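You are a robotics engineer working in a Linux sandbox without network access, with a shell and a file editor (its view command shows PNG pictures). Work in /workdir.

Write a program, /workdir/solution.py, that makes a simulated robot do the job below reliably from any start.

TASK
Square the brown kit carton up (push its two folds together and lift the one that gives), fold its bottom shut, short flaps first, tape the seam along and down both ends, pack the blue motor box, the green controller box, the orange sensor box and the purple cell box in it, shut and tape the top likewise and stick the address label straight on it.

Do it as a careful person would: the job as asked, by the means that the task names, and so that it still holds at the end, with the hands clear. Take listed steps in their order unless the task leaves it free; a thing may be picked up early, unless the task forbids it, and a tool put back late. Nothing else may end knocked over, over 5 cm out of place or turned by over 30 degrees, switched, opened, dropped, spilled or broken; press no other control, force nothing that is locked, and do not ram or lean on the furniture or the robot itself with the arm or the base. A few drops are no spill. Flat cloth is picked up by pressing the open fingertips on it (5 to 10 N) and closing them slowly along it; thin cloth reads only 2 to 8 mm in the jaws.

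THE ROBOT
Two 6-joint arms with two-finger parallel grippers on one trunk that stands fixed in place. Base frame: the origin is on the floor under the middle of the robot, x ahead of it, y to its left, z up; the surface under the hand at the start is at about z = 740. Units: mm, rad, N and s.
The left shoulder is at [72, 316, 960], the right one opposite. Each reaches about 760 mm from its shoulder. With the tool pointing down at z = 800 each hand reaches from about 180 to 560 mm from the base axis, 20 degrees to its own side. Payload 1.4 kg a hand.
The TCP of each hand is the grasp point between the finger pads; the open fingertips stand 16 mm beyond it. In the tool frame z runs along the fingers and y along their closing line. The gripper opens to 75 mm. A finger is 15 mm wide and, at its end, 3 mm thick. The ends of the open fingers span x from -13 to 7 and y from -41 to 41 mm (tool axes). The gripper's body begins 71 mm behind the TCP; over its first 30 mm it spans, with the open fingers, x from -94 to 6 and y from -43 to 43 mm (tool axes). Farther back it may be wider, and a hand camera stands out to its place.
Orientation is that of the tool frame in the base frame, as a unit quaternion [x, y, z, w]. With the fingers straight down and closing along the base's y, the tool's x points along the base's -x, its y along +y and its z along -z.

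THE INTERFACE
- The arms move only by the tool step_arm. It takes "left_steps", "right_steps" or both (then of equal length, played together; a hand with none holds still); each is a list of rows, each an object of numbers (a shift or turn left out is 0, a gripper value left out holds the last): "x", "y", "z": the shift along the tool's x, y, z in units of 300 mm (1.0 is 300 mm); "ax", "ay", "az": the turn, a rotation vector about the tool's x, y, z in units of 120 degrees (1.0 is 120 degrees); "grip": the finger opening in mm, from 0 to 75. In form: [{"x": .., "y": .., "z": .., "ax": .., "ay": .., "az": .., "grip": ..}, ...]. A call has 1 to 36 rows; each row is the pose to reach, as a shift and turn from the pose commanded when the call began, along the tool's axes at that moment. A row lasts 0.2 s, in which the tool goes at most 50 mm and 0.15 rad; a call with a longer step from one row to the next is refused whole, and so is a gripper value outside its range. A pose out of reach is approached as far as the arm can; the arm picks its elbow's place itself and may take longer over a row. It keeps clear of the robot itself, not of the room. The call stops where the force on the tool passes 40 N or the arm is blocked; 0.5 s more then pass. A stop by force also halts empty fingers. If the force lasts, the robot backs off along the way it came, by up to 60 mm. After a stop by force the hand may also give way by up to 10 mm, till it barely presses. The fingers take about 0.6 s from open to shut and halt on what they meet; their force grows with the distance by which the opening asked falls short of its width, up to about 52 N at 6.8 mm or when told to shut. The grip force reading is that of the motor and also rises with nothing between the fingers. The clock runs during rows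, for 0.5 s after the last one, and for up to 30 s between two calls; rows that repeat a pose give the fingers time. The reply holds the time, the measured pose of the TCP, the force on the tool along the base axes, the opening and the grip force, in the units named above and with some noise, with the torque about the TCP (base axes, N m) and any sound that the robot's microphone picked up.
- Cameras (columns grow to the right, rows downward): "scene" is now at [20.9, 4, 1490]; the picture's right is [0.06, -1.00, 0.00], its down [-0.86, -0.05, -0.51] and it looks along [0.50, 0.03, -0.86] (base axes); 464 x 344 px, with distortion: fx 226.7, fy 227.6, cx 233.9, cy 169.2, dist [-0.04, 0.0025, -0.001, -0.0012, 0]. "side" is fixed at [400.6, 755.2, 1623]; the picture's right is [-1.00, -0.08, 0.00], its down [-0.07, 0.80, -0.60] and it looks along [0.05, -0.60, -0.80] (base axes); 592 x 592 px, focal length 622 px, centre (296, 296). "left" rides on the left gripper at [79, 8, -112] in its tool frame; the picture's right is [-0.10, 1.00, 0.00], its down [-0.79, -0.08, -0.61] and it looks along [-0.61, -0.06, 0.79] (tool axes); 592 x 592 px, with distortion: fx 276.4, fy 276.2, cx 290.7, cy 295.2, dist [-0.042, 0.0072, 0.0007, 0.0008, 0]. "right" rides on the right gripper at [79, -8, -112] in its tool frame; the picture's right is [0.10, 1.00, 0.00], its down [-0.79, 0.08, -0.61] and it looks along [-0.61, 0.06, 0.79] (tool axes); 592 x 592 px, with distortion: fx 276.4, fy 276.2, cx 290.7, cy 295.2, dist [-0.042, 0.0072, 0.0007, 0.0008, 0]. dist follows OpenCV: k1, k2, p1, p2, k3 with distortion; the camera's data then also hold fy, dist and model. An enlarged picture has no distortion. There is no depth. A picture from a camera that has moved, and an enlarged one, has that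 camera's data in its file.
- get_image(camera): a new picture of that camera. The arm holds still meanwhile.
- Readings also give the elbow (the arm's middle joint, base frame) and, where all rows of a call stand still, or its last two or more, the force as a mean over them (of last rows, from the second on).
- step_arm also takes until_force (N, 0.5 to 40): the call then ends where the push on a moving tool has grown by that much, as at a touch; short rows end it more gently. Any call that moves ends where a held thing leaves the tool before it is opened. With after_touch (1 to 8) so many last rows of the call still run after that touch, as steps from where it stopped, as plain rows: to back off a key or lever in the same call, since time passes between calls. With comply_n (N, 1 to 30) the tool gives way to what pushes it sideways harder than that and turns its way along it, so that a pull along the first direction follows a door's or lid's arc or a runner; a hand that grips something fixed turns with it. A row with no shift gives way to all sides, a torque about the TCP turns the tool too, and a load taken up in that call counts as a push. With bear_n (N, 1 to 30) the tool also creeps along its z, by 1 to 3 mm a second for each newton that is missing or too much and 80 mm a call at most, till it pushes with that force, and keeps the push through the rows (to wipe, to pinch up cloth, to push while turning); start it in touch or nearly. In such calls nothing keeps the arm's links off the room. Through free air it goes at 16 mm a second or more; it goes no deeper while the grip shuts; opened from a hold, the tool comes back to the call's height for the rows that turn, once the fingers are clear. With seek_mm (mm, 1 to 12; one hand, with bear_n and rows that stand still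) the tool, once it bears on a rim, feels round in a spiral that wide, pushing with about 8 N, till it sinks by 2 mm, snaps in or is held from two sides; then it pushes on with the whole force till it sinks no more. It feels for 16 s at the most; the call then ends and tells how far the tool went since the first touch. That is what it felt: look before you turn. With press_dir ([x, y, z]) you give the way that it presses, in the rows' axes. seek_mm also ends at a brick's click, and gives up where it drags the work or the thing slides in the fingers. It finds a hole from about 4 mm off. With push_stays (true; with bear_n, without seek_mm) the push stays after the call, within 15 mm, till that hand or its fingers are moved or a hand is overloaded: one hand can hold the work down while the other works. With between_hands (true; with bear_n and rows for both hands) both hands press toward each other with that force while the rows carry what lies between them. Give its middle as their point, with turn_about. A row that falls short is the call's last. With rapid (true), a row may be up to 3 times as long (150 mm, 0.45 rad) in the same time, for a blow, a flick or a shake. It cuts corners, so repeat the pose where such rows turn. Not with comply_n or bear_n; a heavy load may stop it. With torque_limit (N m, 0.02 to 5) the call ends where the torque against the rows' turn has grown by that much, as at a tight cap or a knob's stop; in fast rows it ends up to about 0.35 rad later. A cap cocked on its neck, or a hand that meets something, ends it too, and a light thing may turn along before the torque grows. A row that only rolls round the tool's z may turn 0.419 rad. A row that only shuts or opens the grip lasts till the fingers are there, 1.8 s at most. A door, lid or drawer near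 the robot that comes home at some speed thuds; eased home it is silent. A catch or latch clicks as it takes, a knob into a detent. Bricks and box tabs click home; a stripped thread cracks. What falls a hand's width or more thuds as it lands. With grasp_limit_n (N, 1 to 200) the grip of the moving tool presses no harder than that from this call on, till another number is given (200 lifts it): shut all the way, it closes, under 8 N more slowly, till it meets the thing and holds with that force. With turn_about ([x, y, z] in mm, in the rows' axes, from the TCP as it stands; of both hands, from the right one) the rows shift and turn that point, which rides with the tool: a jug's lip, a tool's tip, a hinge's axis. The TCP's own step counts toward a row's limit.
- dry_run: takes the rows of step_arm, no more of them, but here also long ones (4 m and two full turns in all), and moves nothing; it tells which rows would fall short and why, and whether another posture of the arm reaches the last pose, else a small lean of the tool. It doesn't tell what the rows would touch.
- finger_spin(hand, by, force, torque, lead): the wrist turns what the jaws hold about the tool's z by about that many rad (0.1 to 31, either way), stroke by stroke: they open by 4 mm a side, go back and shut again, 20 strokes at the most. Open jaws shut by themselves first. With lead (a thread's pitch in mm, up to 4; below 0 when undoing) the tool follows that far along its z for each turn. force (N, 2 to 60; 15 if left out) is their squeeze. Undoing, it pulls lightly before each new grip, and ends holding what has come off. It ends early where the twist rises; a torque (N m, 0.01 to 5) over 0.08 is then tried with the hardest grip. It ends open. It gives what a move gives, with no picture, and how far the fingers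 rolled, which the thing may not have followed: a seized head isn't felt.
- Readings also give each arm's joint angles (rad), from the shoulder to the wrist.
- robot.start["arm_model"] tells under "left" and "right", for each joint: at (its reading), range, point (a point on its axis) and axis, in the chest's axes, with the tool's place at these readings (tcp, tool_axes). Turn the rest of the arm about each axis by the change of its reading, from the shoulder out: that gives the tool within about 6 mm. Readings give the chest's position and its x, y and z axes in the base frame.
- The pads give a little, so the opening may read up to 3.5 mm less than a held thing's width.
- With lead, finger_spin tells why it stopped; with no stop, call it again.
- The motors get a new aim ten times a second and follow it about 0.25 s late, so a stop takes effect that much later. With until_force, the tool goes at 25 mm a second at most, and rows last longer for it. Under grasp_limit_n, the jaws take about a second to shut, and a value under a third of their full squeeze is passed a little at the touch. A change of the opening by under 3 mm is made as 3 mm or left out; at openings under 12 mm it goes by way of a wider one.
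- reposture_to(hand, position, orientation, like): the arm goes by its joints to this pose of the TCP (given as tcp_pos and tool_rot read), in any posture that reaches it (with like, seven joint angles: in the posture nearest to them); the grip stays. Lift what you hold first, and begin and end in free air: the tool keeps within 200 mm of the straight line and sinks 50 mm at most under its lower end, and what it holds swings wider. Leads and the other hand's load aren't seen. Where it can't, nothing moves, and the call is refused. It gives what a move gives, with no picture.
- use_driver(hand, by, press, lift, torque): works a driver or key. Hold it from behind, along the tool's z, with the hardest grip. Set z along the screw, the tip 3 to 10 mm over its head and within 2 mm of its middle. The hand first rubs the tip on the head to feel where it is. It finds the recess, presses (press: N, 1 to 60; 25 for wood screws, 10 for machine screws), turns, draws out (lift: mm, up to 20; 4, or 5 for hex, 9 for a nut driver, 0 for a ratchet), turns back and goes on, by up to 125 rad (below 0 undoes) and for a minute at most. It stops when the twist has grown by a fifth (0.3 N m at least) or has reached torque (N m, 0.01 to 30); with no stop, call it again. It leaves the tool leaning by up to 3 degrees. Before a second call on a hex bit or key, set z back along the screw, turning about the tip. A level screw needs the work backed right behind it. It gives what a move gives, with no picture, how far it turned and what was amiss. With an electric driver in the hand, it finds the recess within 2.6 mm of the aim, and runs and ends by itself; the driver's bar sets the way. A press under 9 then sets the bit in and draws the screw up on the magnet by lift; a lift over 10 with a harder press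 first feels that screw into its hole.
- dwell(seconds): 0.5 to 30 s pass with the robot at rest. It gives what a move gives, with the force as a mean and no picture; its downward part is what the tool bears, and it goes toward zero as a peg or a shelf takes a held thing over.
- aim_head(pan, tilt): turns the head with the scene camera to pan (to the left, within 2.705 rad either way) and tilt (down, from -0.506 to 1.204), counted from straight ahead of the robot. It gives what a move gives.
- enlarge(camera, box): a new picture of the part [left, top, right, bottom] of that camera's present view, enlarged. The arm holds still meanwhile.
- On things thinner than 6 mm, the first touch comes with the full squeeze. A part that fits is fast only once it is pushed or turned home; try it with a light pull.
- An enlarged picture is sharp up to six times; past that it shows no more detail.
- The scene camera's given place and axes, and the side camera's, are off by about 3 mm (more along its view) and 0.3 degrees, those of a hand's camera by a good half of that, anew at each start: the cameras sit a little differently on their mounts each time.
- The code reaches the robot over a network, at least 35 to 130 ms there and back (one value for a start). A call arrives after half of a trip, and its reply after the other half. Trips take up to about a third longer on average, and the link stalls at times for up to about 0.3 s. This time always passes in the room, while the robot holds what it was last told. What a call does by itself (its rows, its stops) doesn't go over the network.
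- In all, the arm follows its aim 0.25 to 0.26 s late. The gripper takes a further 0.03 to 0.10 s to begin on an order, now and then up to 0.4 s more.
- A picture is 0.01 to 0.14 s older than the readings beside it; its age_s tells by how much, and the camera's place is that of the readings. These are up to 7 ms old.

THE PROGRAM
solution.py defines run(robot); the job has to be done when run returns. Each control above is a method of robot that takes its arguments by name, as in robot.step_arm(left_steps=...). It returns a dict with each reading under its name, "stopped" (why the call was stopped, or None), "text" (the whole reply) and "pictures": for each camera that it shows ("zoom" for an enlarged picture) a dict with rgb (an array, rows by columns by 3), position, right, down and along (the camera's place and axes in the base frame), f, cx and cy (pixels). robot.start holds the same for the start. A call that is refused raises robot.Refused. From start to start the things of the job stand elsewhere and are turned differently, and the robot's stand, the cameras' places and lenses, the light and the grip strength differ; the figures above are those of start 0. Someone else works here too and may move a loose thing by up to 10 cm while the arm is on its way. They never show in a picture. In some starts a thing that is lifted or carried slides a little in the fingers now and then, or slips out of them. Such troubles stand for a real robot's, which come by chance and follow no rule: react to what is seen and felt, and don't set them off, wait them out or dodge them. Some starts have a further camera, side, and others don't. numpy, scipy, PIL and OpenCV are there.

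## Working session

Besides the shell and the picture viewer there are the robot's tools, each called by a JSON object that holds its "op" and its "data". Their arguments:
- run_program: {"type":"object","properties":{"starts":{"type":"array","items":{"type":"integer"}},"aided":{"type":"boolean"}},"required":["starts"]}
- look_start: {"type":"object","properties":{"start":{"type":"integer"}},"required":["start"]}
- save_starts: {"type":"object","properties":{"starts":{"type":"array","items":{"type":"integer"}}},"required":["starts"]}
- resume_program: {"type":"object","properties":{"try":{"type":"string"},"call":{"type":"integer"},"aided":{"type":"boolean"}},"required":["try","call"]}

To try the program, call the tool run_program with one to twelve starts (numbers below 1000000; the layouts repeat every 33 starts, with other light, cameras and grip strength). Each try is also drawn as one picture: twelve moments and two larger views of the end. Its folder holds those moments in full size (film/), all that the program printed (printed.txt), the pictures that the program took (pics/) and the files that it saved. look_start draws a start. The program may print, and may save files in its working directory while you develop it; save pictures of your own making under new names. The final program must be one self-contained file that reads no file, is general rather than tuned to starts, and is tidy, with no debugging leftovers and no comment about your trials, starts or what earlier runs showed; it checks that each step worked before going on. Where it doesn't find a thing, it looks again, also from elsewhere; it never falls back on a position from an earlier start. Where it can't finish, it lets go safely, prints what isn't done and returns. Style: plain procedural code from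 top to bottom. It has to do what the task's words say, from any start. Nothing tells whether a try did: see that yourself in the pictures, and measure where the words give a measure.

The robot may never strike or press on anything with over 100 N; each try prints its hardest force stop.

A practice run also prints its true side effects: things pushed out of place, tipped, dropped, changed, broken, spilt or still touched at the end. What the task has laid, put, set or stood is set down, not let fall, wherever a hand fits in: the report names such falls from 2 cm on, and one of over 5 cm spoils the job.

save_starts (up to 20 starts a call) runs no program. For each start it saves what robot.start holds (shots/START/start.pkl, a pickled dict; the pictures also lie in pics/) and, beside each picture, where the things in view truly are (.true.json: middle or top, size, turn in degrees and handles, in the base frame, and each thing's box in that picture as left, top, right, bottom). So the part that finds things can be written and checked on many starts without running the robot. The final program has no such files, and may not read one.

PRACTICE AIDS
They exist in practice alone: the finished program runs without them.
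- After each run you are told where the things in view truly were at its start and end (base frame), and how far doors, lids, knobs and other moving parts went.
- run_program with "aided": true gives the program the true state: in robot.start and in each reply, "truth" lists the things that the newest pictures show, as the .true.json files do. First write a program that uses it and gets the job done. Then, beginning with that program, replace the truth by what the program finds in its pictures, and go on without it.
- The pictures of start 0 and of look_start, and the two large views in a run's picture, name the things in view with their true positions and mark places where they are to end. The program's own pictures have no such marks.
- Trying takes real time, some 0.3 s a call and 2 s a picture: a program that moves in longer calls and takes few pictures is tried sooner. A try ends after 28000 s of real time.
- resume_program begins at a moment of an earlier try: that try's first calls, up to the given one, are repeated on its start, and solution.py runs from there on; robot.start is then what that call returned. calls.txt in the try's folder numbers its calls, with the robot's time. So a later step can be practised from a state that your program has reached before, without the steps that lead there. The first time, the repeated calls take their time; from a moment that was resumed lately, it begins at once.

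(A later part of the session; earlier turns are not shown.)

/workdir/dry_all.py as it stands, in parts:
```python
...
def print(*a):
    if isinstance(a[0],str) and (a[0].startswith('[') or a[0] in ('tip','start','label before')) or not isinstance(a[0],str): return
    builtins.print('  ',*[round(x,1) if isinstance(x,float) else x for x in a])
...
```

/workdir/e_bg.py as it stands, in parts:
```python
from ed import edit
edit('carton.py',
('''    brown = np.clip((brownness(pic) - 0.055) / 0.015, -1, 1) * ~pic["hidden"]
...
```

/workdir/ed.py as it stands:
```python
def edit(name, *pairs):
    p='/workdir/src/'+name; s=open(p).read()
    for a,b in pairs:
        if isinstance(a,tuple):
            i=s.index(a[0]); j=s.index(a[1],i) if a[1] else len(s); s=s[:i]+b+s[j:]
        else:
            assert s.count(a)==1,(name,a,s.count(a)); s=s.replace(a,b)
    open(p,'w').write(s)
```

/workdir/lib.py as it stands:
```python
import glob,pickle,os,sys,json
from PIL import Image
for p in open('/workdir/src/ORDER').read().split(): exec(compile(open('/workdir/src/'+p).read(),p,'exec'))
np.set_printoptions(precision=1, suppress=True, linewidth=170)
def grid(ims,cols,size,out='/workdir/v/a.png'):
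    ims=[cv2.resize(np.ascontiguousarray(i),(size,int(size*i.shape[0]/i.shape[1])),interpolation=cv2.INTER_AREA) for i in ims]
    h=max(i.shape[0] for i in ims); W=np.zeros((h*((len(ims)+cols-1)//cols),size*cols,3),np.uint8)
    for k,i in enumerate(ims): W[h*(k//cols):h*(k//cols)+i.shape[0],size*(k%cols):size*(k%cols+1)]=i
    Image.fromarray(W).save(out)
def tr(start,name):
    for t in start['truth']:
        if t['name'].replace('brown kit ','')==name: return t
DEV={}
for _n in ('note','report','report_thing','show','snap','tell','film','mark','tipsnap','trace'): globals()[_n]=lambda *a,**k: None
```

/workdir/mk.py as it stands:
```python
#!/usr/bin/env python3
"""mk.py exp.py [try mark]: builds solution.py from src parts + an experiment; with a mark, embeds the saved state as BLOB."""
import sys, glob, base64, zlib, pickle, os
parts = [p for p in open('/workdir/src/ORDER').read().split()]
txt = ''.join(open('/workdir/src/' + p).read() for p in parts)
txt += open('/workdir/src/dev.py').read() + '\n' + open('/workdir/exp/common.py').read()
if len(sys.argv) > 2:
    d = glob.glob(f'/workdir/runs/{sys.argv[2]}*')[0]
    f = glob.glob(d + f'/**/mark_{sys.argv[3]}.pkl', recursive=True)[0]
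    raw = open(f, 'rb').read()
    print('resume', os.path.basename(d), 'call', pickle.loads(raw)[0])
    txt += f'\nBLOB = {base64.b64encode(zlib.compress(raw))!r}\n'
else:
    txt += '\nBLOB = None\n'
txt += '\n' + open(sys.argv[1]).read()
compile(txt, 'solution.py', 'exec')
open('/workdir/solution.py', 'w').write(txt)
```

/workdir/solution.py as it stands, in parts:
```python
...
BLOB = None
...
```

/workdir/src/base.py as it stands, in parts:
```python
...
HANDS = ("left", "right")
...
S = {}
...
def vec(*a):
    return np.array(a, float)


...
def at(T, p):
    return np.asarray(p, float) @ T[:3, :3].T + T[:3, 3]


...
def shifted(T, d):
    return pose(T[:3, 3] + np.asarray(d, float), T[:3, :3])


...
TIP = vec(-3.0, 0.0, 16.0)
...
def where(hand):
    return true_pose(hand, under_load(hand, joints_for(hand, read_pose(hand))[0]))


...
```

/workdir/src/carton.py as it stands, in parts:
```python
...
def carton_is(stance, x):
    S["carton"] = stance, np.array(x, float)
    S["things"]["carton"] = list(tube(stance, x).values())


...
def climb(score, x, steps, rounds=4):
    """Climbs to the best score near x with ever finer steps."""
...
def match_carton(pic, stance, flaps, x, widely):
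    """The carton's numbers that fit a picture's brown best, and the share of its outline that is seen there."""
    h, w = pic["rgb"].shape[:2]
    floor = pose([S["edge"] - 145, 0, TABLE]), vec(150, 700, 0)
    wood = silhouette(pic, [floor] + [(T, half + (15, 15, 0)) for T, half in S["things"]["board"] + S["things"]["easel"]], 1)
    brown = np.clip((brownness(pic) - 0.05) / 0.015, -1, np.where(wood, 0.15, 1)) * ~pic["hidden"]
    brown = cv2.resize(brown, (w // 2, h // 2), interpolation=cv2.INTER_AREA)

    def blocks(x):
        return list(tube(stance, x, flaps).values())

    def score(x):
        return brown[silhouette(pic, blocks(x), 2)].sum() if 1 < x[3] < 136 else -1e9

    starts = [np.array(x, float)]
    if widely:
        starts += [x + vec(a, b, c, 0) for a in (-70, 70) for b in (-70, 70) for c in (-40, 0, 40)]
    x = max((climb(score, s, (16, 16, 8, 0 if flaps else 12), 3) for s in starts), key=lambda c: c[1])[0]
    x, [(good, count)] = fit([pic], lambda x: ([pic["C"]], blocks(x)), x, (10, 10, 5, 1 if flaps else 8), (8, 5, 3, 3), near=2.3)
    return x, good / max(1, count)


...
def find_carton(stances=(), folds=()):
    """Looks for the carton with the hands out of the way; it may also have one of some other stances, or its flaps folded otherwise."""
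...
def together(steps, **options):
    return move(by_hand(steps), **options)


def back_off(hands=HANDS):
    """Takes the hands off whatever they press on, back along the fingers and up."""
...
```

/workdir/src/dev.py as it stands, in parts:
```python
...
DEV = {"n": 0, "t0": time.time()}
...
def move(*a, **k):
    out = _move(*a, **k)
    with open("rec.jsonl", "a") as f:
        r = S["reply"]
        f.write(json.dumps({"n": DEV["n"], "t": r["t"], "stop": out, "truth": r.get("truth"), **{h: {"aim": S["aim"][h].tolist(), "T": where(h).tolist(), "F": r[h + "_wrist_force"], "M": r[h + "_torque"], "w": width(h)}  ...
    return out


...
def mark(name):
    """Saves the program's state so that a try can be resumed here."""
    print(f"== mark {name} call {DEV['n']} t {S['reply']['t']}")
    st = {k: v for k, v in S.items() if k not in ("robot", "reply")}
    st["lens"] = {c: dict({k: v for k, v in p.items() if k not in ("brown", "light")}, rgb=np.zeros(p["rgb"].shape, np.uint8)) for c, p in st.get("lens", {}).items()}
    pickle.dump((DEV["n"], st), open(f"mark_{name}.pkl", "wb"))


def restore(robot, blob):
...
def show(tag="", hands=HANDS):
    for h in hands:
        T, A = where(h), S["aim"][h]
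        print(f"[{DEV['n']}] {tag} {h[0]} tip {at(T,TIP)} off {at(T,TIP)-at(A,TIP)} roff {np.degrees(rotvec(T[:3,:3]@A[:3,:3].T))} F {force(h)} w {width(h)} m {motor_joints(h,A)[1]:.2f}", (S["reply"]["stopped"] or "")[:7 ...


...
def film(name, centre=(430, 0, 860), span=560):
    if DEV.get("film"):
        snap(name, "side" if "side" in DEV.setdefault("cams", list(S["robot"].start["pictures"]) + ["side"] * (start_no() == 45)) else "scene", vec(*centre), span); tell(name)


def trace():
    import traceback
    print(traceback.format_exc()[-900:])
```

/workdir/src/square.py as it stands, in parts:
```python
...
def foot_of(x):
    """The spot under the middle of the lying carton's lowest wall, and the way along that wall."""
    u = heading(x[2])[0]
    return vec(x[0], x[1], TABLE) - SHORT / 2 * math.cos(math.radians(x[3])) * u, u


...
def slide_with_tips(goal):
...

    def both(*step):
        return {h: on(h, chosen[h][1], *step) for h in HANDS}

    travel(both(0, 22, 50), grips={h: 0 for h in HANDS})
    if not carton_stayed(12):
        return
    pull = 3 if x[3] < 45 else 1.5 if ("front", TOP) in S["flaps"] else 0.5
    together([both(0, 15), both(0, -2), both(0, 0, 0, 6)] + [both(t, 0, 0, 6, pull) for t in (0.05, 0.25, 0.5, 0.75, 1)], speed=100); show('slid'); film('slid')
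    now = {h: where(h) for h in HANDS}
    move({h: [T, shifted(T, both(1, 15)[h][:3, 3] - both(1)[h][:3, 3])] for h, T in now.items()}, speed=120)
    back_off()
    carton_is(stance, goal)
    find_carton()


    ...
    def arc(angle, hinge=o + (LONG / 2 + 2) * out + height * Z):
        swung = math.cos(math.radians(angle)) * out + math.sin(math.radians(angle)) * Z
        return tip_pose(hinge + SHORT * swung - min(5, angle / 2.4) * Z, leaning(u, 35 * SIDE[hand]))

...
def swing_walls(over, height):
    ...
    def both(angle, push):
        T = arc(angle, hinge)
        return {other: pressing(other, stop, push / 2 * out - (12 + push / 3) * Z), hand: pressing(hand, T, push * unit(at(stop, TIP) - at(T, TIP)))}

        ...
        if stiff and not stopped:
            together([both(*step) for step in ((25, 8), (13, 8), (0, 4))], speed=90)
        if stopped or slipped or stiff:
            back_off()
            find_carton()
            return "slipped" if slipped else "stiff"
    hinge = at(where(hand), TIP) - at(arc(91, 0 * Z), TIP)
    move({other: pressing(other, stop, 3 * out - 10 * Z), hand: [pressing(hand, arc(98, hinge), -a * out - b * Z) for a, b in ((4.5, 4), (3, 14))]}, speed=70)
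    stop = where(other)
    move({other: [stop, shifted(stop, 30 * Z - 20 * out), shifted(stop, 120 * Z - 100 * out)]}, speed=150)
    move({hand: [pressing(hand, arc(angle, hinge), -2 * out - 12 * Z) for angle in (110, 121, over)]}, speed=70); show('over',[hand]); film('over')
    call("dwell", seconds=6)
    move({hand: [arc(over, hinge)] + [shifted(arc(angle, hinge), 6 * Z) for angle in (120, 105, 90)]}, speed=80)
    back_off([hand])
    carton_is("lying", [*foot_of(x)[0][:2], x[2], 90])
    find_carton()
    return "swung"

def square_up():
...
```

```bash
cd /workdir; cat src/dev.py; grep -n "tips\|slide till\|carton" runs/091_start207/out.txt | cut -c1-230 | head -50
```

```text
# ---------------------------------------------------------------- development only
import pickle, os, json, copy, time
np.set_printoptions(precision=1, suppress=True, linewidth=170)
_call = call
_print = print


def print(*a, **k):
    with open("out.txt", "a") as f:
        _print(*a, **k, file=f)


DEV = {"n": 0, "t0": time.time()}


def call(name, **args):
    r = _call(name, **args)
    DEV["n"] += 1
    DEV["truth"] = r.get("truth", DEV.get("truth"))
    with open("log.txt", "a") as f:
        a = {k: (len(v) if k.endswith("steps") else v) for k, v in args.items()}
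        keep = [l for l in r["text"].split("\n") if not l.startswith(("chest", "head", "left_elbow", "right_elbow"))]
        f.write(f"#{DEV['n']} {name} {a} real {time.time()-DEV['t0']:.1f} stopped={r.get('stopped')} | " + " | ".join(keep) + "\n")
    return r


_move = move


def move(*a, **k):
    out = _move(*a, **k)
    with open("rec.jsonl", "a") as f:
        r = S["reply"]
        f.write(json.dumps({"n": DEV["n"], "t": r["t"], "stop": out, "truth": r.get("truth"), **{h: {"aim": S["aim"][h].tolist(), "T": where(h).tolist(), "F": r[h + "_wrist_force"], "M": r[h + "_torque"], "w": width(h)} for h in HANDS}}) + "\n")
    return out


CASTS = {198: ((170.6, 185.1, 171.6), (157.1, 168.7, 159.2), (183.4, 202.4, 198.1)), 199: ((201, 205.2, 198.1), (174.3, 193.2, 191.9), (157.7, 175.8, 172.3)),
         204: ((132.2, 148.7, 145.3), (136.9, 152.4, 151.5), (140.4, 158.8, 157.1)), 207: ((195.5, 211.5, 211.4), (169.8, 181.5, 180.9), (162.6, 180.5, 177.7)),
         215: ((166.3, 180.7, 179.3), (167.4, 187.5, 185.4), (158.1, 171.2, 167.9)), 216: ((183.1, 192.2, 186.6), (170.2, 174.6, 165.3), (186, 191.9, 185.2)),
         218: ((158.1, 170.9, 167.2), (186.2, 205.1, 203.8), (159, 179.8, 180.6)), 220: ((186.1, 203.1, 205.6), (186.8, 184.8, 176.3), (160.2, 174.8, 177)),
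         225: ((149.1, 170.4, 178.7), (166.9, 185.3, 188.1), (146, 167.4, 173.3)), 226: ((157.4, 180.7, 182.9), (156.8, 173.1, 175.9), (127.8, 155.4, 166.8)),
         230: ((202.7, 215.3, 210.5), (202.4, 224.6, 227.4), (192.8, 210.1, 209.6))}


def mark(name):
    """Saves the program's state so that a try can be resumed here."""
    print(f"== mark {name} call {DEV['n']} t {S['reply']['t']}")
    st = {k: v for k, v in S.items() if k not in ("robot", "reply")}
    st["lens"] = {c: dict({k: v for k, v in p.items() if k not in ("brown", "light")}, rgb=np.zeros(p["rgb"].shape, np.uint8)) for c, p in st.get("lens", {}).items()}
    pickle.dump((DEV["n"], st), open(f"mark_{name}.pkl", "wb"))


def restore(robot, blob):
    import base64, zlib
    n, st = pickle.loads(zlib.decompress(base64.b64decode(blob)))
    S.update(st)
    S.setdefault("places", {}); S.setdefault("load", {}); S.setdefault("held", {}); S.setdefault("things", {"table": [(pose([600, 0, TABLE - 50]), vec(450, 900, 50))]})
    S["things"]["stand"] = STAND; S.setdefault("heard", ""); S.setdefault("taken at", {}); S.setdefault("stopped", set())
    S["robot"] = robot
    S["reply"] = robot.start
    DEV["n"] = n
    S.setdefault("gain", {c: TABLE_COLOUR / vec(*v) for c, v in zip(("scene", "left", "right"), CASTS.get(start_no(), [TABLE_COLOUR] * 3))})


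def show(tag="", hands=HANDS):
    for h in hands:
        T, A = where(h), S["aim"][h]
        print(f"[{DEV['n']}] {tag} {h[0]} tip {at(T,TIP)} off {at(T,TIP)-at(A,TIP)} roff {np.degrees(rotvec(T[:3,:3]@A[:3,:3].T))} F {force(h)} w {width(h)} m {motor_joints(h,A)[1]:.2f}", (S["reply"]["stopped"] or "")[:70])


def snap(name, camera="side", centre=None, span=None):
    """Debug picture: the whole view, or an enlargement round a point (span in mm)."""
    from PIL import Image
    if centre is None:
        r = call("get_image", camera=camera)
        p = r["pictures"][camera]
    else:
        c = S.setdefault("devcams", {}).get(camera)
        if c is None or camera in HANDS:
            c = call("get_image", camera=camera)["pictures"][camera]
            c = S["devcams"][camera] = dict({k: v for k, v in c.items() if k != "rgb"}, shape=c["rgb"].shape)
        d = np.asarray(centre, float) - c["position"]
        z = d @ c["along"]
        u, v, half = c["cx"] + c["f"] * (d @ c["right"]) / z, c["cy"] + c["f"] * (d @ c["down"]) / z, c["f"] * span / z / 2
        H, W = c["shape"][:2]
        hv = half * H / W
        r = call("enlarge", camera=camera, box=[int(max(0, u - half)), int(max(0, v - hv)), int(min(W, u + half)), int(min(H, v + hv))])
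        p = r["pictures"]["zoom"]
    Image.fromarray(np.asarray(p["rgb"], np.uint8)).save(f"s{DEV['n']:04d}_{name}.png")
    return p


def truth(name=None):
    T = {t["name"].replace("brown kit ", ""): t for t in DEV.get("truth") or []}
    return T if name is None else T.get(name)


def tell(tag=""):
    T = truth()
    out = []
    for n, t in T.items():
        if "now" in t:
            if abs(t["now"]) > 0.95: out.append(f"{''.join(w[0] for w in n.split()[1:])}={t['now']:.1f}")
    c = T.get("carton")
    print(f"[{DEV['n']}] {tag} carton", c and (c["centre"], c["yaw"], c["tilt"]), " ".join(sorted(out)))


def note(name, thing):
    pickle.dump((thing, {k: v for k, v in S.items() if k != "robot"}, DEV.get("truth")), open(f"n{DEV['n']:04d}_{name}.pkl", "wb"))


def start_no():
    return int(os.getcwd().split("start")[-1].split("_")[0])


def true_carton():
    """(stance, numbers, flaps) from the truth of the panels in view."""
    from scipy.optimize import least_squares
    T = truth(); obs = {}; flaps = dict(S.get("flaps", {})); ang = None
    for n, t in T.items():
        w = n.split()
        if n == "carton": obs["front"] = t["centre"]
        elif w[0] == "carton" and w[-1] == "wall": obs[w[1]] = t["centre"]; ang = t["now"] if w[1] != "back" else 180 - t["now"]
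        elif w[0] == "carton" and w[-1] == "flap":
            k = (w[1], -1 if w[2] == "bottom" else 1); obs[k] = t["centre"]; flaps[k] = t["now"]
    if len(obs) < 3: return None
    c = np.mean(list(obs.values()), 0); best = None
    for st in STANCES:
        for yaw in (-90, 90):
            def f(x):
                B = tube(st, x, flaps)
                return np.concatenate([B[k][0][:3, 3] - v for k, v in obs.items()] + [[0 if ang is None else 3 * (x[3] - ang)]])
            r = least_squares(f, [c[0], c[1], yaw, ang or 90], max_nfev=12)
            if best is None or r.cost < best[0]: best = (r.cost, st, r.x, yaw)
    return best[1], best[2], flaps, math.sqrt(2 * best[0] / len(obs))


def report(stance, x, share):
    t = true_carton() if DEV.get("truth") else None
    print(f"[{DEV['n']}] SEEN {stance} {x} share {share:.2f}", f"TRUE {t[0]} {t[1]} rms {t[3]:.1f} err {x - t[1]}" if t else "")


def report_thing(name, T):
    t = next((t for n, t in truth().items() if n.startswith({"gun": "red tape", "label": "address"}.get(name, name))), None)
    x = table_numbers(T @ pose([-141.5, 50.5, 0]) if name == "gun" else T)
    print(f"[{DEV['n']}] SEEN {name} {x}", t and (t["centre"], t["yaw"], t["tilt"]))


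def film(name, centre=(430, 0, 860), span=560):
    if DEV.get("film"):
        snap(name, "side" if "side" in DEV.setdefault("cams", list(S["robot"].start["pictures"]) + ["side"] * (start_no() == 45)) else "scene", vec(*centre), span); tell(name)


def trace():
    import traceback
    print(traceback.format_exc()[-900:])
16:slide till [ 465.7 -100.2  -92.2    1.4] [ 485.  -115.   -90.     1.4] 7.408790330000862
17:tips lying [ 465.7 -100.2  -92.2    1.4] [ 485.  -115.   -90.     1.4] {'left': (np.float64(25.0), (0, 0, -40)), 'right': (np.float64(25.0), (0, 0, -40))}
21:[58] slid carton ([472.0, -32.0, 742.0], -91.0, 0) bw=178.0 lw=2.0 rw=2.0
23:tips lying [ 475.6 -106.8  -91.1    1.4] [ 485.  -115.   -90.     1.4] {'left': (np.float64(25.0), (0, 0, -40)), 'right': (np.float64(25.0), (0, 0, -40))}
27:[67] slid carton ([472.0, -33.0, 742.0], -91.0, 0) bw=178.0 lw=2.0 rw=2.0
29:tips lying [ 476.1 -107.1  -91.     1.4] [ 485.  -115.   -90.     1.4] {'left': (np.float64(25.0), (0, 0, -40)), 'right': (np.float64(25.0), (0, 0, -40))}
33:[76] slid carton ([473.0, -33.0, 742.0], -91.0, 0) bw=178.0 lw=2.0 rw=2.0
35:tips lying [ 476.4 -107.4  -91.     1.5] [ 485.  -115.   -90.     1.5] {'left': (np.float64(25.0), (0, 0, -40)), 'right': (np.float64(25.0), (0, 0, -40))}
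39:[85] slid carton ([473.0, -33.0, 742.0], -91.0, 0) bw=178.0 lw=2.0 rw=2.0
51:slide till [476.2 -89.7 -91.5   1.4] [ 485.  -115.   -90.     1.4] 7.408790330000862
52:tips lying [476.2 -89.7 -91.5   1.4] [ 485.  -115.   -90.     1.4] {'left': (np.float64(25.0), (0, 0, -40)), 'right': (np.float64(25.0), (0, 0, -40))}
56:[109] slid carton ([477.0, -31.0, 742.0], -90.0, 0) bw=178.0 lw=2.0 rw=2.0
58:tips lying [ 481.4 -105.2  -90.5    1.5] [ 485.  -115.   -90.     1.5] {'left': (np.float64(25.0), (0, 0, -40)), 'right': (np.float64(25.0), (0, 0, -40))}
62:[118] slid carton ([477.0, -31.0, 742.0], -90.0, 0) bw=178.0 lw=2.0 rw=2.0
64:tips lying [ 481.5 -105.3  -90.5    1.5] [ 485.  -115.   -90.     1.5] {'left': (np.float64(25.0), (0, 0, -40)), 'right': (np.float64(25.0), (0, 0, -40))}
68:[127] slid carton ([477.0, -31.0, 742.0], -90.0, 0) bw=178.0 lw=2.0 rw=2.0
70:tips lying [ 481.5 -105.5  -90.5    1.5] [ 485.  -115.   -90.     1.5] {'left': (np.float64(25.0), (0, 0, -40)), 'right': (np.float64(25.0), (0, 0, -40))}
74:[136] slid carton ([478.0, -32.0, 742.0], -90.0, 0) bw=178.0 lw=2.0 rw=2.0
84:slide till [481.8 -98.1 -90.5   1.3] [ 485.  -115.   -90.     1.3] 7.408790330000862
85:tips lying [481.8 -98.1 -90.5   1.3] [ 485.  -115.   -90.     1.3] {'left': (np.float64(25.0), (0, 0, -40)), 'right': (np.float64(25.0), (0, 0, -40))}
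89:[157] slid carton ([479.0, -33.0, 742.0], -90.0, 0) bw=178.0 lw=2.0 rw=2.0
91:tips lying [ 483.8 -106.9  -90.1    1.4] [ 485.  -115.   -90.     1.4] {'left': (np.float64(25.0), (0, 0, -40)), 'right': (np.float64(25.0), (0, 0, -40))}
95:[166] slid carton ([479.0, -33.0, 742.0], -90.0, 0) bw=178.0 lw=2.0 rw=2.0
97:tips lying [ 483.7 -107.1  -90.1    1.4] [ 485.  -115.   -90.     1.4] {'left': (np.float64(25.0), (0, 0, -40)), 'right': (np.float64(25.0), (0, 0, -40))}
101:[175] slid carton ([479.0, -33.0, 742.0], -90.0, 0) bw=178.0 lw=2.0 rw=2.0
103:tips lying [ 483.7 -107.2  -90.     1.4] [ 485.  -115.   -90.     1.4] {'left': (np.float64(25.0), (0, 0, -40)), 'right': (np.float64(25.0), (0, 0, -40))}
107:[184] slid carton ([479.0, -33.0, 742.0], -90.0, 0) bw=178.0 lw=2.0 rw=2.0
117:slide till [483.7 -99.7 -90.1   1.4] [ 485.  -115.   -90.     1.4] 7.408790330000862
118:tips lying [483.7 -99.7 -90.1   1.4] [ 485.  -115.   -90.     1.4] {'left': (np.float64(25.0), (0, 0, -40)), 'right': (np.float64(25.0), (0, 0, -40))}
122:[205] slid carton ([480.0, -30.0, 742.0], -90.0, 0) bw=178.0 lw=2.0 rw=2.0
124:tips lying [ 484.7 -104.5  -90.     1.4] [ 485.  -115.   -90.     1.4] {'left': (np.float64(25.0), (0, 0, -40)), 'right': (np.float64(25.0), (0, 0, -40))}
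128:[214] slid carton ([480.0, -30.0, 742.0], -90.0, 0) bw=178.0 lw=2.0 rw=2.0
130:tips lying [ 484.7 -104.7  -90.     1.4] [ 485.  -115.   -90.     1.4] {'left': (np.float64(25.0), (0, 0, -40)), 'right': (np.float64(25.0), (0, 0, -40))}
134:[223] slid carton ([480.0, -31.0, 742.0], -90.0, 0) bw=178.0 lw=2.0 rw=2.0
136:tips lying [ 484.8 -104.9  -90.     1.4] [ 485.  -115.   -90.     1.4] {'left': (np.float64(25.0), (0, 0, -40)), 'right': (np.float64(25.0), (0, 0, -40))}
140:[232] slid carton ([480.0, -31.0, 742.0], -90.0, 0) bw=178.0 lw=2.0 rw=2.0
152:slide till [483.7 -87.3 -91.    1.4] [ 485.  -115.   -90.     1.4] 7.408790330000862
153:tips lying [483.7 -87.3 -91.    1.4] [ 485.  -115.   -90.     1.4] {'left': (np.float64(25.0), (0, 0, -40)), 'right': (np.float64(25.0), (0, 0, -40))}
157:[256] slid carton ([481.0, -31.0, 742.0], -90.0, 0) bw=178.0 lw=2.0 rw=2.0
159:tips lying [ 485.3 -105.8  -90.7    1.3] [ 485.  -115.   -90.     1.3] {'left': (np.float64(25.0), (0, 0, -40)), 'right': (np.float64(25.0), (0, 0, -40))}
163:[265] slid carton ([481.0, -32.0, 742.0], -90.0, 0) bw=178.0 lw=2.0 rw=2.0
165:tips lying [ 485.1 -106.   -90.7    1.4] [ 485.  -115.   -90.     1.4] {'left': (np.float64(25.0), (0, 0, -40)), 'right': (np.float64(25.0), (0, 0, -40))}
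169:[274] slid carton ([481.0, -32.0, 742.0], -90.0, 0) bw=178.0 lw=2.0 rw=2.0
171:tips lying [ 485.1 -106.6  -90.5    1.4] [ 485.  -115.   -90.     1.4] {'left': (np.float64(25.0), (0, 0, -40)), 'right': (np.float64(25.0), (0, 0, -40))}
175:[283] slid carton ([481.0, -32.0, 742.0], -90.0, 0) bw=178.0 lw=2.0 rw=2.0
185:slide till [ 485.3 -103.2  -90.9    1.4] [ 485.  -115.   -90.     1.4] 7.408790330000862
186:tips lying [ 485.3 -103.2  -90.9    1.4] [ 485.  -115.   -90.     1.4] {'left': (np.float64(25.0), (0, 0, -40)), 'right': (np.float64(25.0), (0, 0, -40))}
190:[304] slid carton ([481.0, -30.0, 742.0], -90.0, 0) bw=178.0 lw=2.0 rw=2.0
192:tips lying [ 485.4 -104.6  -90.8    1.3] [ 485.  -115.   -90.     1.3] {'left': (np.float64(25.0), (0, 0, -40)), 'right': (np.float64(25.0), (0, 0, -40))}
196:[313] slid carton ([481.0, -31.0, 742.0], -90.0, 0) bw=178.0 lw=2.0 rw=2.0
```

```bash
cd /workdir; tail -48 runs/091_start199/out.txt | cut -c1-220; cat src/turn.py | sed -n '/^def slide/,$p'
```

```text
[151] stayed [-0.  -0.2  0.  -0. ] 149/163
[152] table l tip [465.5 128.5 742.4] off [ 2.6 -0.7  7.4] roff [ 0.1 -0.5 -0.2] F [-1.7  1.3  3.4] w 0.0 m 0.43 
[152] table r tip [ 378.4 -253.8  744.3] off [ 3.5  2.8 14.5] roff [ 1.6 -0.8 -0.3] F [-0.4 -3.4  7.2] w 0.0 m 0.94 
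[156] touch l tip [467.  129.  743.9] off [ 19.5 -39.7  76.4] roff [-12.6  -0.6   3.5] F [-2.   0.  20.1] w 0.0 m 0.45 
[156] touch r tip [ 382.9 -232.1  756.4] off [-2.7 -7.7 -3.6] roff [-1.4  0.6 -0.3] F [-0.2 -2.5 -0.1] w 0.0 m 0.87 
start 0.0 hinge 101.96426454625559 756.3687179061113 stop -117.87656162753558 742.660327589991
[157] arc[(4.5, 32)] -7.0 r tip [ 385.6 -208.   782.9] off [  1.4 -69.2 -45.3] roff [-18.4   1.5  -4.8] F [ -8.  -24.9   6.1] w 0.0 m 0.48 
[158] arc[(25, 11)] -9.2 r tip [ 385.6 -199.1  818.3] off [ -3.2 -12.5 -10.1] roff [-2.6  0.5 -0.4] F [-1.7 -2.7 -0.8] w 0.0 m 0.79 
[159] arc[(45, 7)] -11.1 r tip [ 389.9 -188.   853.3] off [ -4.1 -16.7  -9. ] roff [-3.2  1.3 -0.8] F [-2.1 -4.8  0.8] w 0.0 m 0.86 
[164] SEEN lying [ 429.   -36.  -102.3    4.4] share 0.92 
slide till [ 429.   -36.  -102.3    4.4] [ 425.   -64.8 -100.     4.4] 16.775540363477663
tips lying [ 429.   -36.  -102.3    4.4] [ 425.   -64.8 -100.     4.4] {'left': (np.float64(25.0), (0, 0, -40)), 'right': (np.float64(25.0), (0, 0, -40))}
[166] stayed [-0.2  0.2 -0.1  0.1] 115/132
[167] slid l tip [422.8  87.9 751. ] off [12.5  7.8 18.4] roff [ 0.3 -2.1  0.4] F [0.9 1.8 6.9] w 0.0 m 0.61 
[167] slid r tip [388.8 -91.  755.9] off [16.4 28.  20.8] roff [ 6.2 -2.7  0. ] F [1.6 3.2 5.3] w 0.0 m 0.97 
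[168] slid carton ([436.0, 14.0, 742.0], -102.0, 0) bw=178.0 lw=2.0 rw=2.0
[173] SEEN lying [ 422.6  -57.7 -101.7    1.7] share 0.91 
[175] stayed [ 0.1 -0.   0.1 -0. ] 148/163
[176] table l tip [463.1 133.3 742.1] off [1.3 2.  7.1] roff [ 0.  -0.3  0.2] F [-2.2  0.6  4.9] w 0.0 m 0.44 
[176] table r tip [ 380.5 -251.1  744. ] off [ 3.7  4.  14.2] roff [ 1.5 -0.5 -0.6] F [-3.1 -2.1  9.6] w 0.0 m 0.95 
[179] touch l tip [464.1 132.2 743.7] off [ 19.  -40.6  75.1] roff [-12.5  -0.2   3.6] F [-1.3  0.7 19.6] w 0.0 m 0.48 
[179] touch r tip [ 384.8 -228.8  750.6] off [-2.5 -6.  -2.8] roff [-1.   0.4 -0.2] F [ 0.1 -0.9 -0.2] w 0.0 m 0.87 
start 0.0 hinge 100.17054532147999 750.5891301243901 stop -119.69265317720122 742.6750015028703
[180] arc[(4.5, 32)] -4.1 r tip [ 384.  -207.2  773.5] off [ -1.  -72.9 -50.6] roff [-20.1   1.1  -4.4] F [ -3.4 -26.3   2.7] w 0.0 m 0.47 
[181] arc[(25, 11)] -9.0 r tip [ 387.  -196.9  812.7] off [ -3.2 -14.3 -10.5] roff [-3.2  0.9 -0.3] F [-0.6 -4.9 -1.4] w 0.0 m 0.79 
[182] arc[(45, 7)] -13.9 r tip [ 390.1 -183.4  846.5] off [ -5.2 -16.  -10.5] roff [-3.4  0.9 -0.9] F [-1.8 -3.6  0.1] w 0.0 m 0.86 
[183] arc[(92, 5)] -96.0 r tip [414.8 -73.8 894.1] off [-1.3 -5.6  2. ] roff [-0.  -0.  -0.3] F [-1.2 -2.   0.5] w 0.0 m 0.92 
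[186] over r tip [404.   -8.8 799. ] off [-1.5 -1.6  1.9] roff [0.  0.3 0.2] F [-1.8 -2.   1.1] w 0.0 m 0.85 
[187] over carton ([468.0, 143.0, 762.0], -110.0, 11) bw=159.2 lw=20.8 rw=20.8
[193] SEEN lying [ 425.3   63.5 -109.4  134.3] share 0.44 TRUE lying [ 453.3   84.8 -105.    38.6] rms 19.1 err [-28.  -21.3  -4.4  95.7]
[196] SEEN lying [395.3  34.2 -20.7 106.4] share 0.75 TRUE lying [ 453.3   84.8 -105.    38.6] rms 19.1 err [-57.9 -50.6  84.4  67.8]
slide till [395.3  34.2 -20.7 106.4] [445.   31.2 -90.  106.4] 25.0
tips lying [395.3  34.2 -20.7 106.4] [445.   31.2 -90.  106.4] {'left': (np.float64(-47.682583387920744), (30, 28, -40)), 'right': (np.float64(-67.973381348542), (30, 0, -40))}
I have to stop: the carton is out of the hands' reach. Not done: square the carton up; stand it bottom up; fold and tape its bottom; stand it upright; pack the four boxes; fold and tape its top; put the tape gun back; st
Traceback (most recent call last):
  File "solution.py", line 2171, in work
    step(); mark(f'step{k}')
    ~~~~^^
  File "solution.py", line 1332, in square_up
    slide_till(squaring_ease, sorted(places, key=lambda p: abs(p[0] - 445) + abs(p[1] + middle - 10) + 3 * abs(p[2] + 90)))
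    ~~~~~~~~~~^^^^^^^^^^^^^^^^^^^^^^^^^^^^^^^^^^^^^^^^^^^^^^^^^^^^^^^^^^^^^^^^^^^^^^^^^^^^^^^^^^^^^^^^^^^^^^^^^^^^^^^^^^^^^
  File "solution.py", line 1235, in slide_till
    slide_with_tips(vec(*goal[:3], S["carton"][1][3]))
    ~~~~~~~~~~~~~~~^^^^^^^^^^^^^^^^^^^^^^^^^^^^^^^^^^^
  File "solution.py", line 1203, in slide_with_tips
    raise Trouble("the carton is out of the hands' reach")
<run_path>.Trouble: the carton is out of the hands' reach

def slide(goal):
    """Pinches a standing long flap near one end and slides the carton over the table with it."""
    stance, x = S["carton"]

    def hold(side, end, lean, t):
        o, u, w = mouth(stance, x + t * (goal - x))
        return pose(o + side * (SHORT + CARD) / 2 * w + end * 60 * u + 54 * Z, rot(w, end * lean) @ tool_axes(-Z, end * u))

    def ease(choice):
        hand, *how = choice
        ways = [hold(*how, t) for t in np.linspace(0, 1, 5)]
        return min(40, ease_of({hand: ways + [shifted(T, 55 * Z) for T in ways[::4]]}, 50)) - abs(how[2] - 40) / 4

    score, (hand, *how) = easiest(itertools.product(HANDS, (-1, 1), (-1, 1), (40, 48, 20)), ease, 40)
    print('slide',x,goal,hand,how,score)
    if score < -20:
        if np.abs(goal - x).max() < 15:
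            raise Trouble("the carton is out of the hands' reach")
        return slide((x + goal) / 2)
    first, last = hold(*how, 0), hold(*how, 1)
    travel({**PARK, hand: shifted(first, 55 * Z)}, grips={hand: 50})
    if not carton_stayed(10):
        return
    move({hand: first}, speed=120)
    settle({hand: first}, 3)
    move({}, grips={hand: 0}, grasp_limit_n=25); show('pinched',[hand])
    if width(hand) > 1:
        move({hand: [hold(*how, t) for t in np.linspace(0, 1, 7)[1:]]}, speed=110, turn=0.6)
        settle({hand: last}, 3); show('slid',[hand])
        carton_is(stance, goal)
    move({}, grips={hand: 40})
    move({hand: shifted(S["aim"][hand], 55 * Z)})
    find_carton()


def bring_carton(ease, xs, yaws):
    """Slides the standing carton to the nearest place where a step is easy, if it isn't where it stands."""
    stance, x = S["carton"]

    def easy(x):
        free = carton_room(stance, x) - 5
        return free - 30 if free < -5 else min(free, ease(x))

    x = x - vec(0, 0, 180 * round((x[2] - yaws[0]) / 180), 0)
    carton_is(stance, x)
    places = sorted((vec(*p, x[3]) for p in itertools.product(xs, range(-80, 121, 20), yaws)),
                    key=lambda p: np.linalg.norm((p - x)[:2]) + 3 * abs(p[0] - xs[0]) + 5 * abs(p[2] - yaws[0]))
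    if min(yaws) - 3 < x[2] < max(yaws) + 3 and easy(x) > 6:
        return
    best, goal = easiest(places, easy, 11)
    print('bring',x,goal,best)
    for _ in range(5):
        x = S["carton"][1]
        if np.abs((x - goal) * (1, 1, 2, 0)).max() < 25 and easy(x) > min(best - 5, 3):
            return
        slide(goal)
    if easy(S["carton"][1]) < -30:
        raise Trouble("I can't slide the carton to where I can work on it")
```

```bash
cd /workdir; cat > k1.py <<'EOF'
from lay import *
import re
for f in sorted(glob.glob('runs/09[01]_*/')):
    rows={r['n']:r for r in map(json.loads,open(f+'rec.jsonl'))}
    txt=open(f+'out.txt').read()
    for m in re.finditer(r'\[(\d+)\] over r tip.*\n.*\n(?:.*\n)??\[\d+\] SEEN lying (.*?) share (\S+)',txt):
        n=int(m.group(1))
        tip=lambda r,h: at(np.array(r[h]['T']),TIP)
        print(f[5:17],n,*[tip(rows[k],'right').round() for k in range(n-3,n+1)],m.group(2),m.group(3))
EOF
python3 k1.py
```

```text
090_start198 76 [446. -35. 896.] [446. -12. 896.] [444.  -9. 895.] [436.  56. 856.] [449.2  68.2 -88.1  90.9] 0.97
090_start199 77 [428. -67. 897.] [432. -44. 897.] [432. -44. 897.] [426.  18. 855.] [451.7  31.2 -96.2  90.6] 0.88
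090_start204 78 [411. -49. 897.] [414. -25. 898.] [413. -24. 898.] [417.  43. 857.] [424.1  50.2 -95.6  91.8] 0.81
090_start207 84 [ 545. -229.  904.] [ 542. -249.  842.] [ 533. -235.  845.] [ 517. -152.  800.] [499.3  22.8 -78.8   0.9] 0.81
090_start207 217 [ 514. -235.  816.] [ 550. -379.  761.] [ 551. -380.  761.] [ 553. -365.  747.] [ 479.8 -102.9  -81.1    1.6] 1.00
090_start215 77 [461. -34. 896.] [462. -15. 897.] [457.  -4. 894.] [451.  56. 856.] [474.4  66.2 -92.5  89.5] 0.96
090_start216 76 [ 489. -120.  898.] [ 474. -102.  896.] [470. -95. 896.] [446. -39. 855.] [484.7 -16.1 -78.3  91.4] 0.95
090_start218 77 [442. -80. 897.] [444. -57. 897.] [443. -54. 897.] [442.  12. 857.] [450.   19.8 -91.5  90.8] 0.92
090_start220 66 [495.  73. 901.] [486.  94. 903.] [481.  99. 902.] [471. 162. 862.] [501.4 171.7 -87.4  90.9] 0.92
090_start225 79 [443. -34. 894.] [445.  -9. 894.] [443.  -6. 894.] [439.  56. 854.] [455.6  67.4 -92.5  90.3] 0.92
090_start226 76 [441. -98. 895.] [443. -73. 896.] [443. -73. 896.] [436.  -9. 853.] [455.5   4.3 -93.5  91.2] 0.92
090_start230 69 [362.   5. 897.] [364.  27. 897.] [364.  28. 897.] [357.  90. 856.] [372.8 105.7 -92.8  90.9] 0.89
091_start198 116 [448. -19. 896.] [448.   2. 895.] [447.  10. 893.] [439.  70. 856.] [450.6  81.1 -87.6  90.9] 0.96
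091_start199 186 [415. -74. 894.] [395. -83. 845.] [393. -82. 844.] [404.  -9. 799.] [ 425.3   63.5 -109.4  134.3] 0.44
091_start204 163 [407. -51. 896.] [411. -27. 897.] [411. -27. 897.] [415.  45. 857.] [420.7  50.8 -96.7  91.2] 0.82
091_start209 115 [438. -19. 896.] [438.   1. 895.] [435.   7. 894.] [432.  69. 855.] [449.6  80.1 -92.7  91. ] 0.86
091_start212 81 [454. -80. 896.] [453. -60. 894.] [449. -51. 892.] [439.   5. 855.] [449.2  17.4 -84.1  91.6] 0.98
091_start215 114 [465. -19. 895.] [466.   3. 895.] [462.  12. 893.] [460.  52. 814.] [481.1 103.6 -85.4  91.5] 0.89
091_start216 87 [ 480. -119.  896.] [ 475. -100.  893.] [471. -93. 892.] [458. -39. 854.] [471.6 -20.7 -82.5  91.2] 1.00
091_start220 113 [449. -12. 897.] [448.   9. 896.] [446.  12. 896.] [436.  66. 828.] [450.4 112.7 -87.6  90.7] 0.88
091_start225 133 [449.  -1. 894.] [451.  24. 895.] [451.  27. 894.] [445.  89. 854.] [459.9 100.5 -93.9  89.2] 0.83
091_start226 128 [440. -68. 895.] [443. -44. 895.] [443. -43. 895.] [434.   6. 810.] [454.7  64.2 -96.6  90. ] 0.89
091_start230 156 [399. -62. 900.] [399. -41. 896.] [399. -41. 897.] [392.  13. 829.] [406.6  60.  -93.4  90.3] 0.96
```

```bash
cd /workdir; cat > e1.py <<'EOF'
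from ed import edit
edit('square.py',
(('    together([both(0, 15), both(0, -2), both(0, 0, 0, 6)]','    now = {h: where(h) for h in HANDS}'),
'''    together([both(0, 15), both(0, -2), both(0, 0, 0, 6)], speed=100)
    goals = {h: at(where(h), TIP) + at(both(1)[h], TIP) - at(both(0)[h], TIP) for h in HANDS}
    together([both(t, 0, 0, 6, pull) for t in (0.05, 0.25, 0.5, 0.75, 1)], speed=100); show('slid'); film('slid')
    for _ in range(3 if x[3] < 45 else 0):
        lags = {h: np.clip((goals[h] - at(where(h), TIP)) * (1, 1, 0), -12, 12) for h in HANDS}; print('lags',lags)
        if np.abs(list(lags.values())).max() > 4:
            move({h: shifted(S["aim"][h], lags[h]) for h in HANDS}, speed=100)
'''),
('''    stop = where(other)
    move({other: [stop, shifted''','''    if where(hand)[2, 3] < arc(98, hinge)[2, 3] - 20:
        back_off()
        carton_is("lying", [*foot_of(x)[0][:2], x[2], 90])
        find_carton()
        return "fallen"
    stop = where(other)
    move({other: [stop, shifted'''))
edit('carton.py',
('''    x = max((climb(''','''    if widely and not flaps:
        starts += [vec(*s[:3], angle) for s in starts[:1] + starts[2::3] for angle in (4, 40)]
    x = max((climb('''))
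EOF
python3 e1.py; cat > exp/s1.py <<'EOF'
def run(robot):
    restore(robot,BLOB); DEV['film']=True
    try:
        square_up(); mark('step1')
    except Trouble as t:
        print('TROUBLE',t); trace()
EOF
sed -n 1,60p src/clear.py | head -5; grep -n "def restore" -A3 src/dev.py | head; for s in 199 207; do ./mk.py exp/s1.py 091_start$s step0; done
```

```text
# ---------------------------------------------------------------- keeping clear

def hand_balls(opening):
56:def restore(robot, blob):
57-    import base64, zlib
58-    n, st = pickle.loads(zlib.decompress(base64.b64decode(blob)))
59-    S.update(st)
resume 091_start199 call 55
resume 091_start207 call 53
```

```bash
cd /workdir; grep -n "in hand" runs/091_*/out.txt | cut -c6-120; sed -n '/mark long-1/,$p' runs/091_start209/out.txt | cut -c1-250 | head -40
```

```text
091_start198/out.txt:112:in hand [-0.3 -2.5 -0. ] 0.9643346375164932
091_start198/out.txt:113:in hand [-0.2 -1.   0. ] 0.9890071953885293
091_start198/out.txt:254:in hand [ 0.8 -2.2  0. ] 0.9717245131565541
091_start198/out.txt:255:in hand [-10.5  14.5  17.3] 0.9613319895732299
091_start204/out.txt:142:in hand [ 0.3 -2.   0. ] 0.9750872361911757
091_start204/out.txt:143:in hand [ 3.8 -5.2 -0. ] 0.9733685096353231
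091_start204/out.txt:285:in hand [ 0.5 -1.   0. ] 0.9874147723475635
091_start204/out.txt:286:in hand [ 3.5 -4.5  0.4] 0.9731143636699963
091_start209/out.txt:123:in hand [ 1.  -0.5  0. ] 0.965122661726349
091_start209/out.txt:124:in hand [ 9.8 -9.2  6. ] 0.9671030357975948
091_start212/out.txt:87:in hand [-0.2 -0.  -0. ] 0.9874003375311268
091_start212/out.txt:88:in hand [ 3.5 -4.8  0. ] 0.9509048710428543
091_start212/out.txt:235:in hand [ 0.5 -0.   0. ] 0.9913054159362331
091_start212/out.txt:236:in hand [ 2.8 -4.   0. ] 0.9544784480462403
091_start215/out.txt:109:in hand [-0.5 -0.8 -0. ] 0.9945006038144416
091_start215/out.txt:110:in hand [ 3.  -5.7  0. ] 0.9596017427012205
091_start215/out.txt:252:in hand [ 1.  -1.5  0. ] 0.9847073318156149
091_start215/out.txt:253:in hand [ 4.2 -6.2 -0. ] 0.9631094083673073
091_start216/out.txt:91:in hand [ 2.  -1.5 -0. ] 0.9368474685354691
091_start216/out.txt:92:in hand [ 3.2 -1.5  0. ] 0.9587746284489668
091_start216/out.txt:233:in hand [ 1.5 -0.5 -0. ] 0.9512935837726573
091_start216/out.txt:234:in hand [ 4. -2. -0.] 0.9690059887530995
091_start220/out.txt:117:in hand [-1.  5. -0.] 0.9906838657761181
091_start220/out.txt:118:in hand [ 2.5 -2.2  0.4] 0.9836938040296075
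091_start220/out.txt:264:in hand [1.  4.2 0. ] 0.9961402352128816
091_start220/out.txt:265:in hand [ 4.2 -2.5 -0. ] 0.9805605909345664
091_start225/out.txt:122:in hand [ 0.5  0.2 -0. ] 0.9876538120031689
091_start225/out.txt:123:in hand [ 1.5 -3.3  0.4] 0.931115161822373
091_start225/out.txt:269:in hand [ 0.8 -0.8 -0. ] 0.969896474827266
091_start225/out.txt:270:in hand [ 0.5 -2.8 -0. ] 0.9343631550073148
091_start226/out.txt:119:in hand [ 1.  -9.3  0. ] 0.928387713371266
091_start226/out.txt:120:in hand [ 1.5 -7.5 -0. ] 0.9548142258596735
091_start226/out.txt:267:in hand [  4. -10.   0.] 0.916647389600984
091_start226/out.txt:268:in hand [ 4.  -8.5  0. ] 0.9582169224088014
091_start230/out.txt:157:in hand [ 2.5 -8.  -0. ] 0.8832975472723595
091_start230/out.txt:158:in hand [ 2.2 -2.8  0. ] 0.96232856452473
091_start230/out.txt:308:in hand [ 1.7 -6.5 -0. ] 0.893646263885301
091_start230/out.txt:309:in hand [ 2.  -7.   1.5] 0.9336272908393259
== mark long-1 call 186 t 286.0
[189] SEEN gun [ 385.3 -467.6   73.5] ([386.0, -465.0, 769.0], 73.0, 0)
[191] at gun r tip [ 385.8 -524.9  748.2] off [ 0.3 -0.5  3.5] roff [ 0.1 -0.1  0. ] F [0.  0.  0.5] w 50.2 m 0.69 
[192] gripped r tip [ 386.5 -523.8  746.4] off [0.9 0.6 1.7] roff [ 0.1 -0.3 -0.1] F [-1.9  3.   1.9] w 21.7 m 0.69 
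in hand [ 1.  -0.5  0. ] 0.965122661726349
in hand [ 9.8 -9.2  6. ] 0.9671030357975948
[198] [-139.5  -58.     3.     0.     0. ] at [-136.5    1.3  -61.9] lean 2 roll 0 trim [0. 0. 0.] F [-8.1 -3.6 -2.6] L [51.2 24.2  0.4] apart 164 []
[199] [-125.5  -58.     3.     6.     0. ] at [-123.3   -0.   -56.6] lean 3 roll -0 trim [0.  0.1 0.4] F [-5.6 -0.6 -4.1] L [45.  21.2  0.5] apart 149 []
[200] [-125.5  -18.     3.     6.     0.8] at [-111.6    3.9  -14.5] lean 1 roll 0 trim [0.  0.1 0.4] F [-2.7  2.  -6. ] L [43.2 20.7  1.4] apart 136 []
[201] [-139.5  -58.     3.     0.     0. ] at [-137.7   -3.6  -61.6] lean 3 roll 0 trim [ 0.  -0.7 -0.3] F [-5.3 -3.  -1.8] L [45.8 21.4  0.4] apart 161 []
[202] [-125.5  -58.     3.     8.     0. ] at [-111.9    0.2  -57.5] lean 1 roll 0 trim [0.  0.1 0.4] F [-0.2  1.3 -5.9] L [42.4 20.7  1.8] apart 139 []
[203] [-125.5  -18.     3.     8.     0.8] at [-97.7   3.9 -18.8] lean -1 roll 1 trim [0.  0.1 0.4] F [-9.2 -2.9 -3.1] L [37.6 18.2  2.2] apart 118 []
[204] [-139.5  -58.     3.     0.     0. ] at [-136.9   -3.6  -59.7] lean 2 roll -0 trim [ 0.  -0.4  0.3] F [-6.5 -3.5 -2.8] L [41.6 19.5  0.4] apart 159 []
[205] [-125.5  -58.     3.     8.     0. ] at [-97.5   1.6 -58.4] lean -2 roll 1 trim [0.  0.2 0.7] F [-0.2  2.4 -6.9] L [39.8 18.6  2.3] apart 124 []
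[206] [-125.5  -18.     3.     8.     0.8] at [-97.8   2.6 -14.1] lean -1 roll 0 trim [0.  0.2 0.7] F [-1.9  1.5 -7.3] L [39.8 18.6  2.4] apart 121 []
[207] [-99.5  20.   10.    0.8   0. ] at [-83.3  -4.1  18.4] lean 7 roll -0 trim [ 0.  -0.4  0. ] F [-2.  -2.7 -3. ] L [40.9 19.3  1.1] apart 101 []
[208] [-99.5  20.   10.    0.8   0. ] at [-92.9   0.3  16.9] lean 9 roll 0 trim [-0.6  0.2  0.2] F [ 4.1  2.2 -7.4] L [40.8 19.2  1.1] apart 110 []
[209] [-99.5  12.   10.    0.8  -8. ] at [-96.4  36.7 -37.3] lean 6 roll 7 trim [-0.8  0.4  0. ] F [-0.9  0.2 -5. ] L [41.1 19.3  1.2] apart 116 []
[210] [-99.5  12.   10.    0.8  -8. ] at [-95.5  25.1 -35.6] lean 7 roll 6 trim [-0.5 -2.5  0. ] F [-0.2  1.3 -6.7] L [41.  19.4  1.2] apart 114 []
[211] [-99.5  12.   10.    0.8  -8. ] at [-95.7  22.5 -35.6] lean 7 roll 6 trim [-0.5 -2.5  0. ] F [ 0.9  3.  -6.6] L [41.2 19.3  1.1] apart 114 []
[212] [-30.   12.   10.    0.8  -8. ] at [-93.1  19.4 -15.2] lean 16 roll 3 trim [-0.4 -2.5  0. ] F [-9.3 -2.1 -1.8] L [43.4 20.6  1.3] apart 95 []
[213] [-30.   12.   10.    0.8  -8. ] at [-67.4  22.2 -21.1] lean 13 roll 4 trim [ 2.4 -2.5  0. ] F [-11.7  -1.5  -1.7] L [46.4 22.1  1.1] apart 80 []
[214] [-30.   12.   10.    0.8  -8. ] at [-67.8  22.2 -21.6] lean 13 roll 4 trim [ 2.5 -2.5  0. ] F [-7.1  0.7 -3.6] L [46.4 22.2  1.1] apart 80 []
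[215] mid carton ([363.0, -60.0, 866.0], -23.0, 90) bbf=82.7 bw=92.6 fbf=90.5 lbf=96.6 lw=87.4 rbf=98.0 rw=87.4
[217] [-30.   12.   10.    0.8  -8. ] at [ 56.5  42.  -37.6] lean -6 roll 9 trim [ 2.5 -2.5  0. ] F [-2.4  0.8 -1.8] L [  8.8 -38.3  -4. ] apart 38 []
[218] [93.5 12.  30.   0.8 -7. ] at [168.7  35.  -51.6] lean 18 roll 9 trim [ 2.5 -2.5  0. ] F [-1.4 -2.  -2.6] L [  9.5 -36.3  -4.8] apart 72 []
[219] [93.5 12.  30.   0.8 -7. ] at [111.9  34.7 -37. ] lean 26 roll 8 trim [-2.3 -2.5  0. ] F [ 0.1 -1.2 -4.4] L [  9.5 -36.1  -4.9] apart 50 []
[220] [93.5 12.  30.   0.8 -7. ] at [110.1  33.4 -37.3] lean 26 roll 8 trim [-2.5 -2.5  0. ] F [ 0.2 -0.3 -4.3] L [  9.4 -36.   -4.9] apart 49 []
[221] [139.5 -22.   47.    0.   -0.5] at [128.2 -19.2  11. ] lean 49 roll -5 trim [-2.5 -2.5  0. ] F [ 0.3 -2.8 -1. ] L [ 10.4 -36.2  -8.1] apart 76 []
[222] [139.5 -22.   47.    0.   -0.5] at [131.1 -21.2  11.6] lean 49 roll -5 trim [-1.6 -1.7 -2. ] F [-1.5  2.6 -0.5] L [ 10.4 -36.2  -8.1] apart 76 []
[223] [139.5 -22.   47.    0.   -0.5] at [131.1 -20.9  12.1] lean 49 roll -5 trim [-1.1 -1.  -2.5] F [-1.1  0.4 -0.5] L [ 10.4 -36.2  -8.1] apart 77 []
[224] [125.5 -22.   47.   -6.    0. ] at [ 81.1  35.7 -11.3] lean 55 roll 5 trim [ 0.  -0.5 -2.5] F [-0.1  1.  -4.7] L [ 10.2 -36.3  -8.2] apart 72 []
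[225] [125.5 -58.   47.   -6.   -0.8] at [ 82.3  46.8 -59.1] lean 54 roll 7 trim [ 0.  -0.5 -2.5] F [ 0.3  1.9 -3. ] L [ 10.3 -36.3  -8.3] apart 82 []
[226] [125.5 -58.   47.   -6.   -0.8] at [ 86.2  36.6 -58.1] lean 53 roll 5 trim [ 0.  -2.5 -2.5] F [ 0.6  1.8 -3.4] L [ 10.4 -36.4  -8.3] apart 79 []
[227] [125.5 -58.   47.   -6.   -0.8] at [ 86.4  36.7 -58.3] lean 53 roll 5 trim [ 0.  -2.5 -2.5] F [-0.2  2.  -2.7] L [ 10.4 -36.4  -8.3] apart 79 []
[228] down carton ([319.0, 61.0, 866.0], -38.0, 91) bbf=88.5 bw=92.6 fbf=90.5 lbf=96.5 lw=87.4 rbf=97.9 rw=87.4
[229] [125.5 -58.   41.   -5.    0. ] at [ 91.4  30.2 -60.5] lean 46 roll 3 trim [ 0.  -2.5 -2.5] F [ 2.7  2.6 -5.3] L [  9.4 -39.4  -8.5] apart 74 []
[230] [125.5 -58.   37.   -5.    0. ] at [ 91.   28.5 -61.5] lean 42 roll 4 trim [ 0.  -2.5 -2.5] F [ 1.5 -2.4 -2.5] L [  9.3 -39.7  -8.6] apart 68 []
[231] [125.5 -58.   33.   -5.    0. ] at [ 90.7  28.1 -63.5] lean 38 roll 4 trim [ 0.  -2.5 -2.5] F [ 1.5  1.7 -4.9] L [  9.3 -39.8  -8.7] apart 62 []
[232] [125.5 -58.   28.   -5.    0. ] at [ 88.9  26.4 -64.4] lean 33 roll 3 trim [ 0.  -2.5 -2.5] F [ 2.3  3.6 -4.8] L [  9.2 -40.1  -8.6] apart 56 []
```

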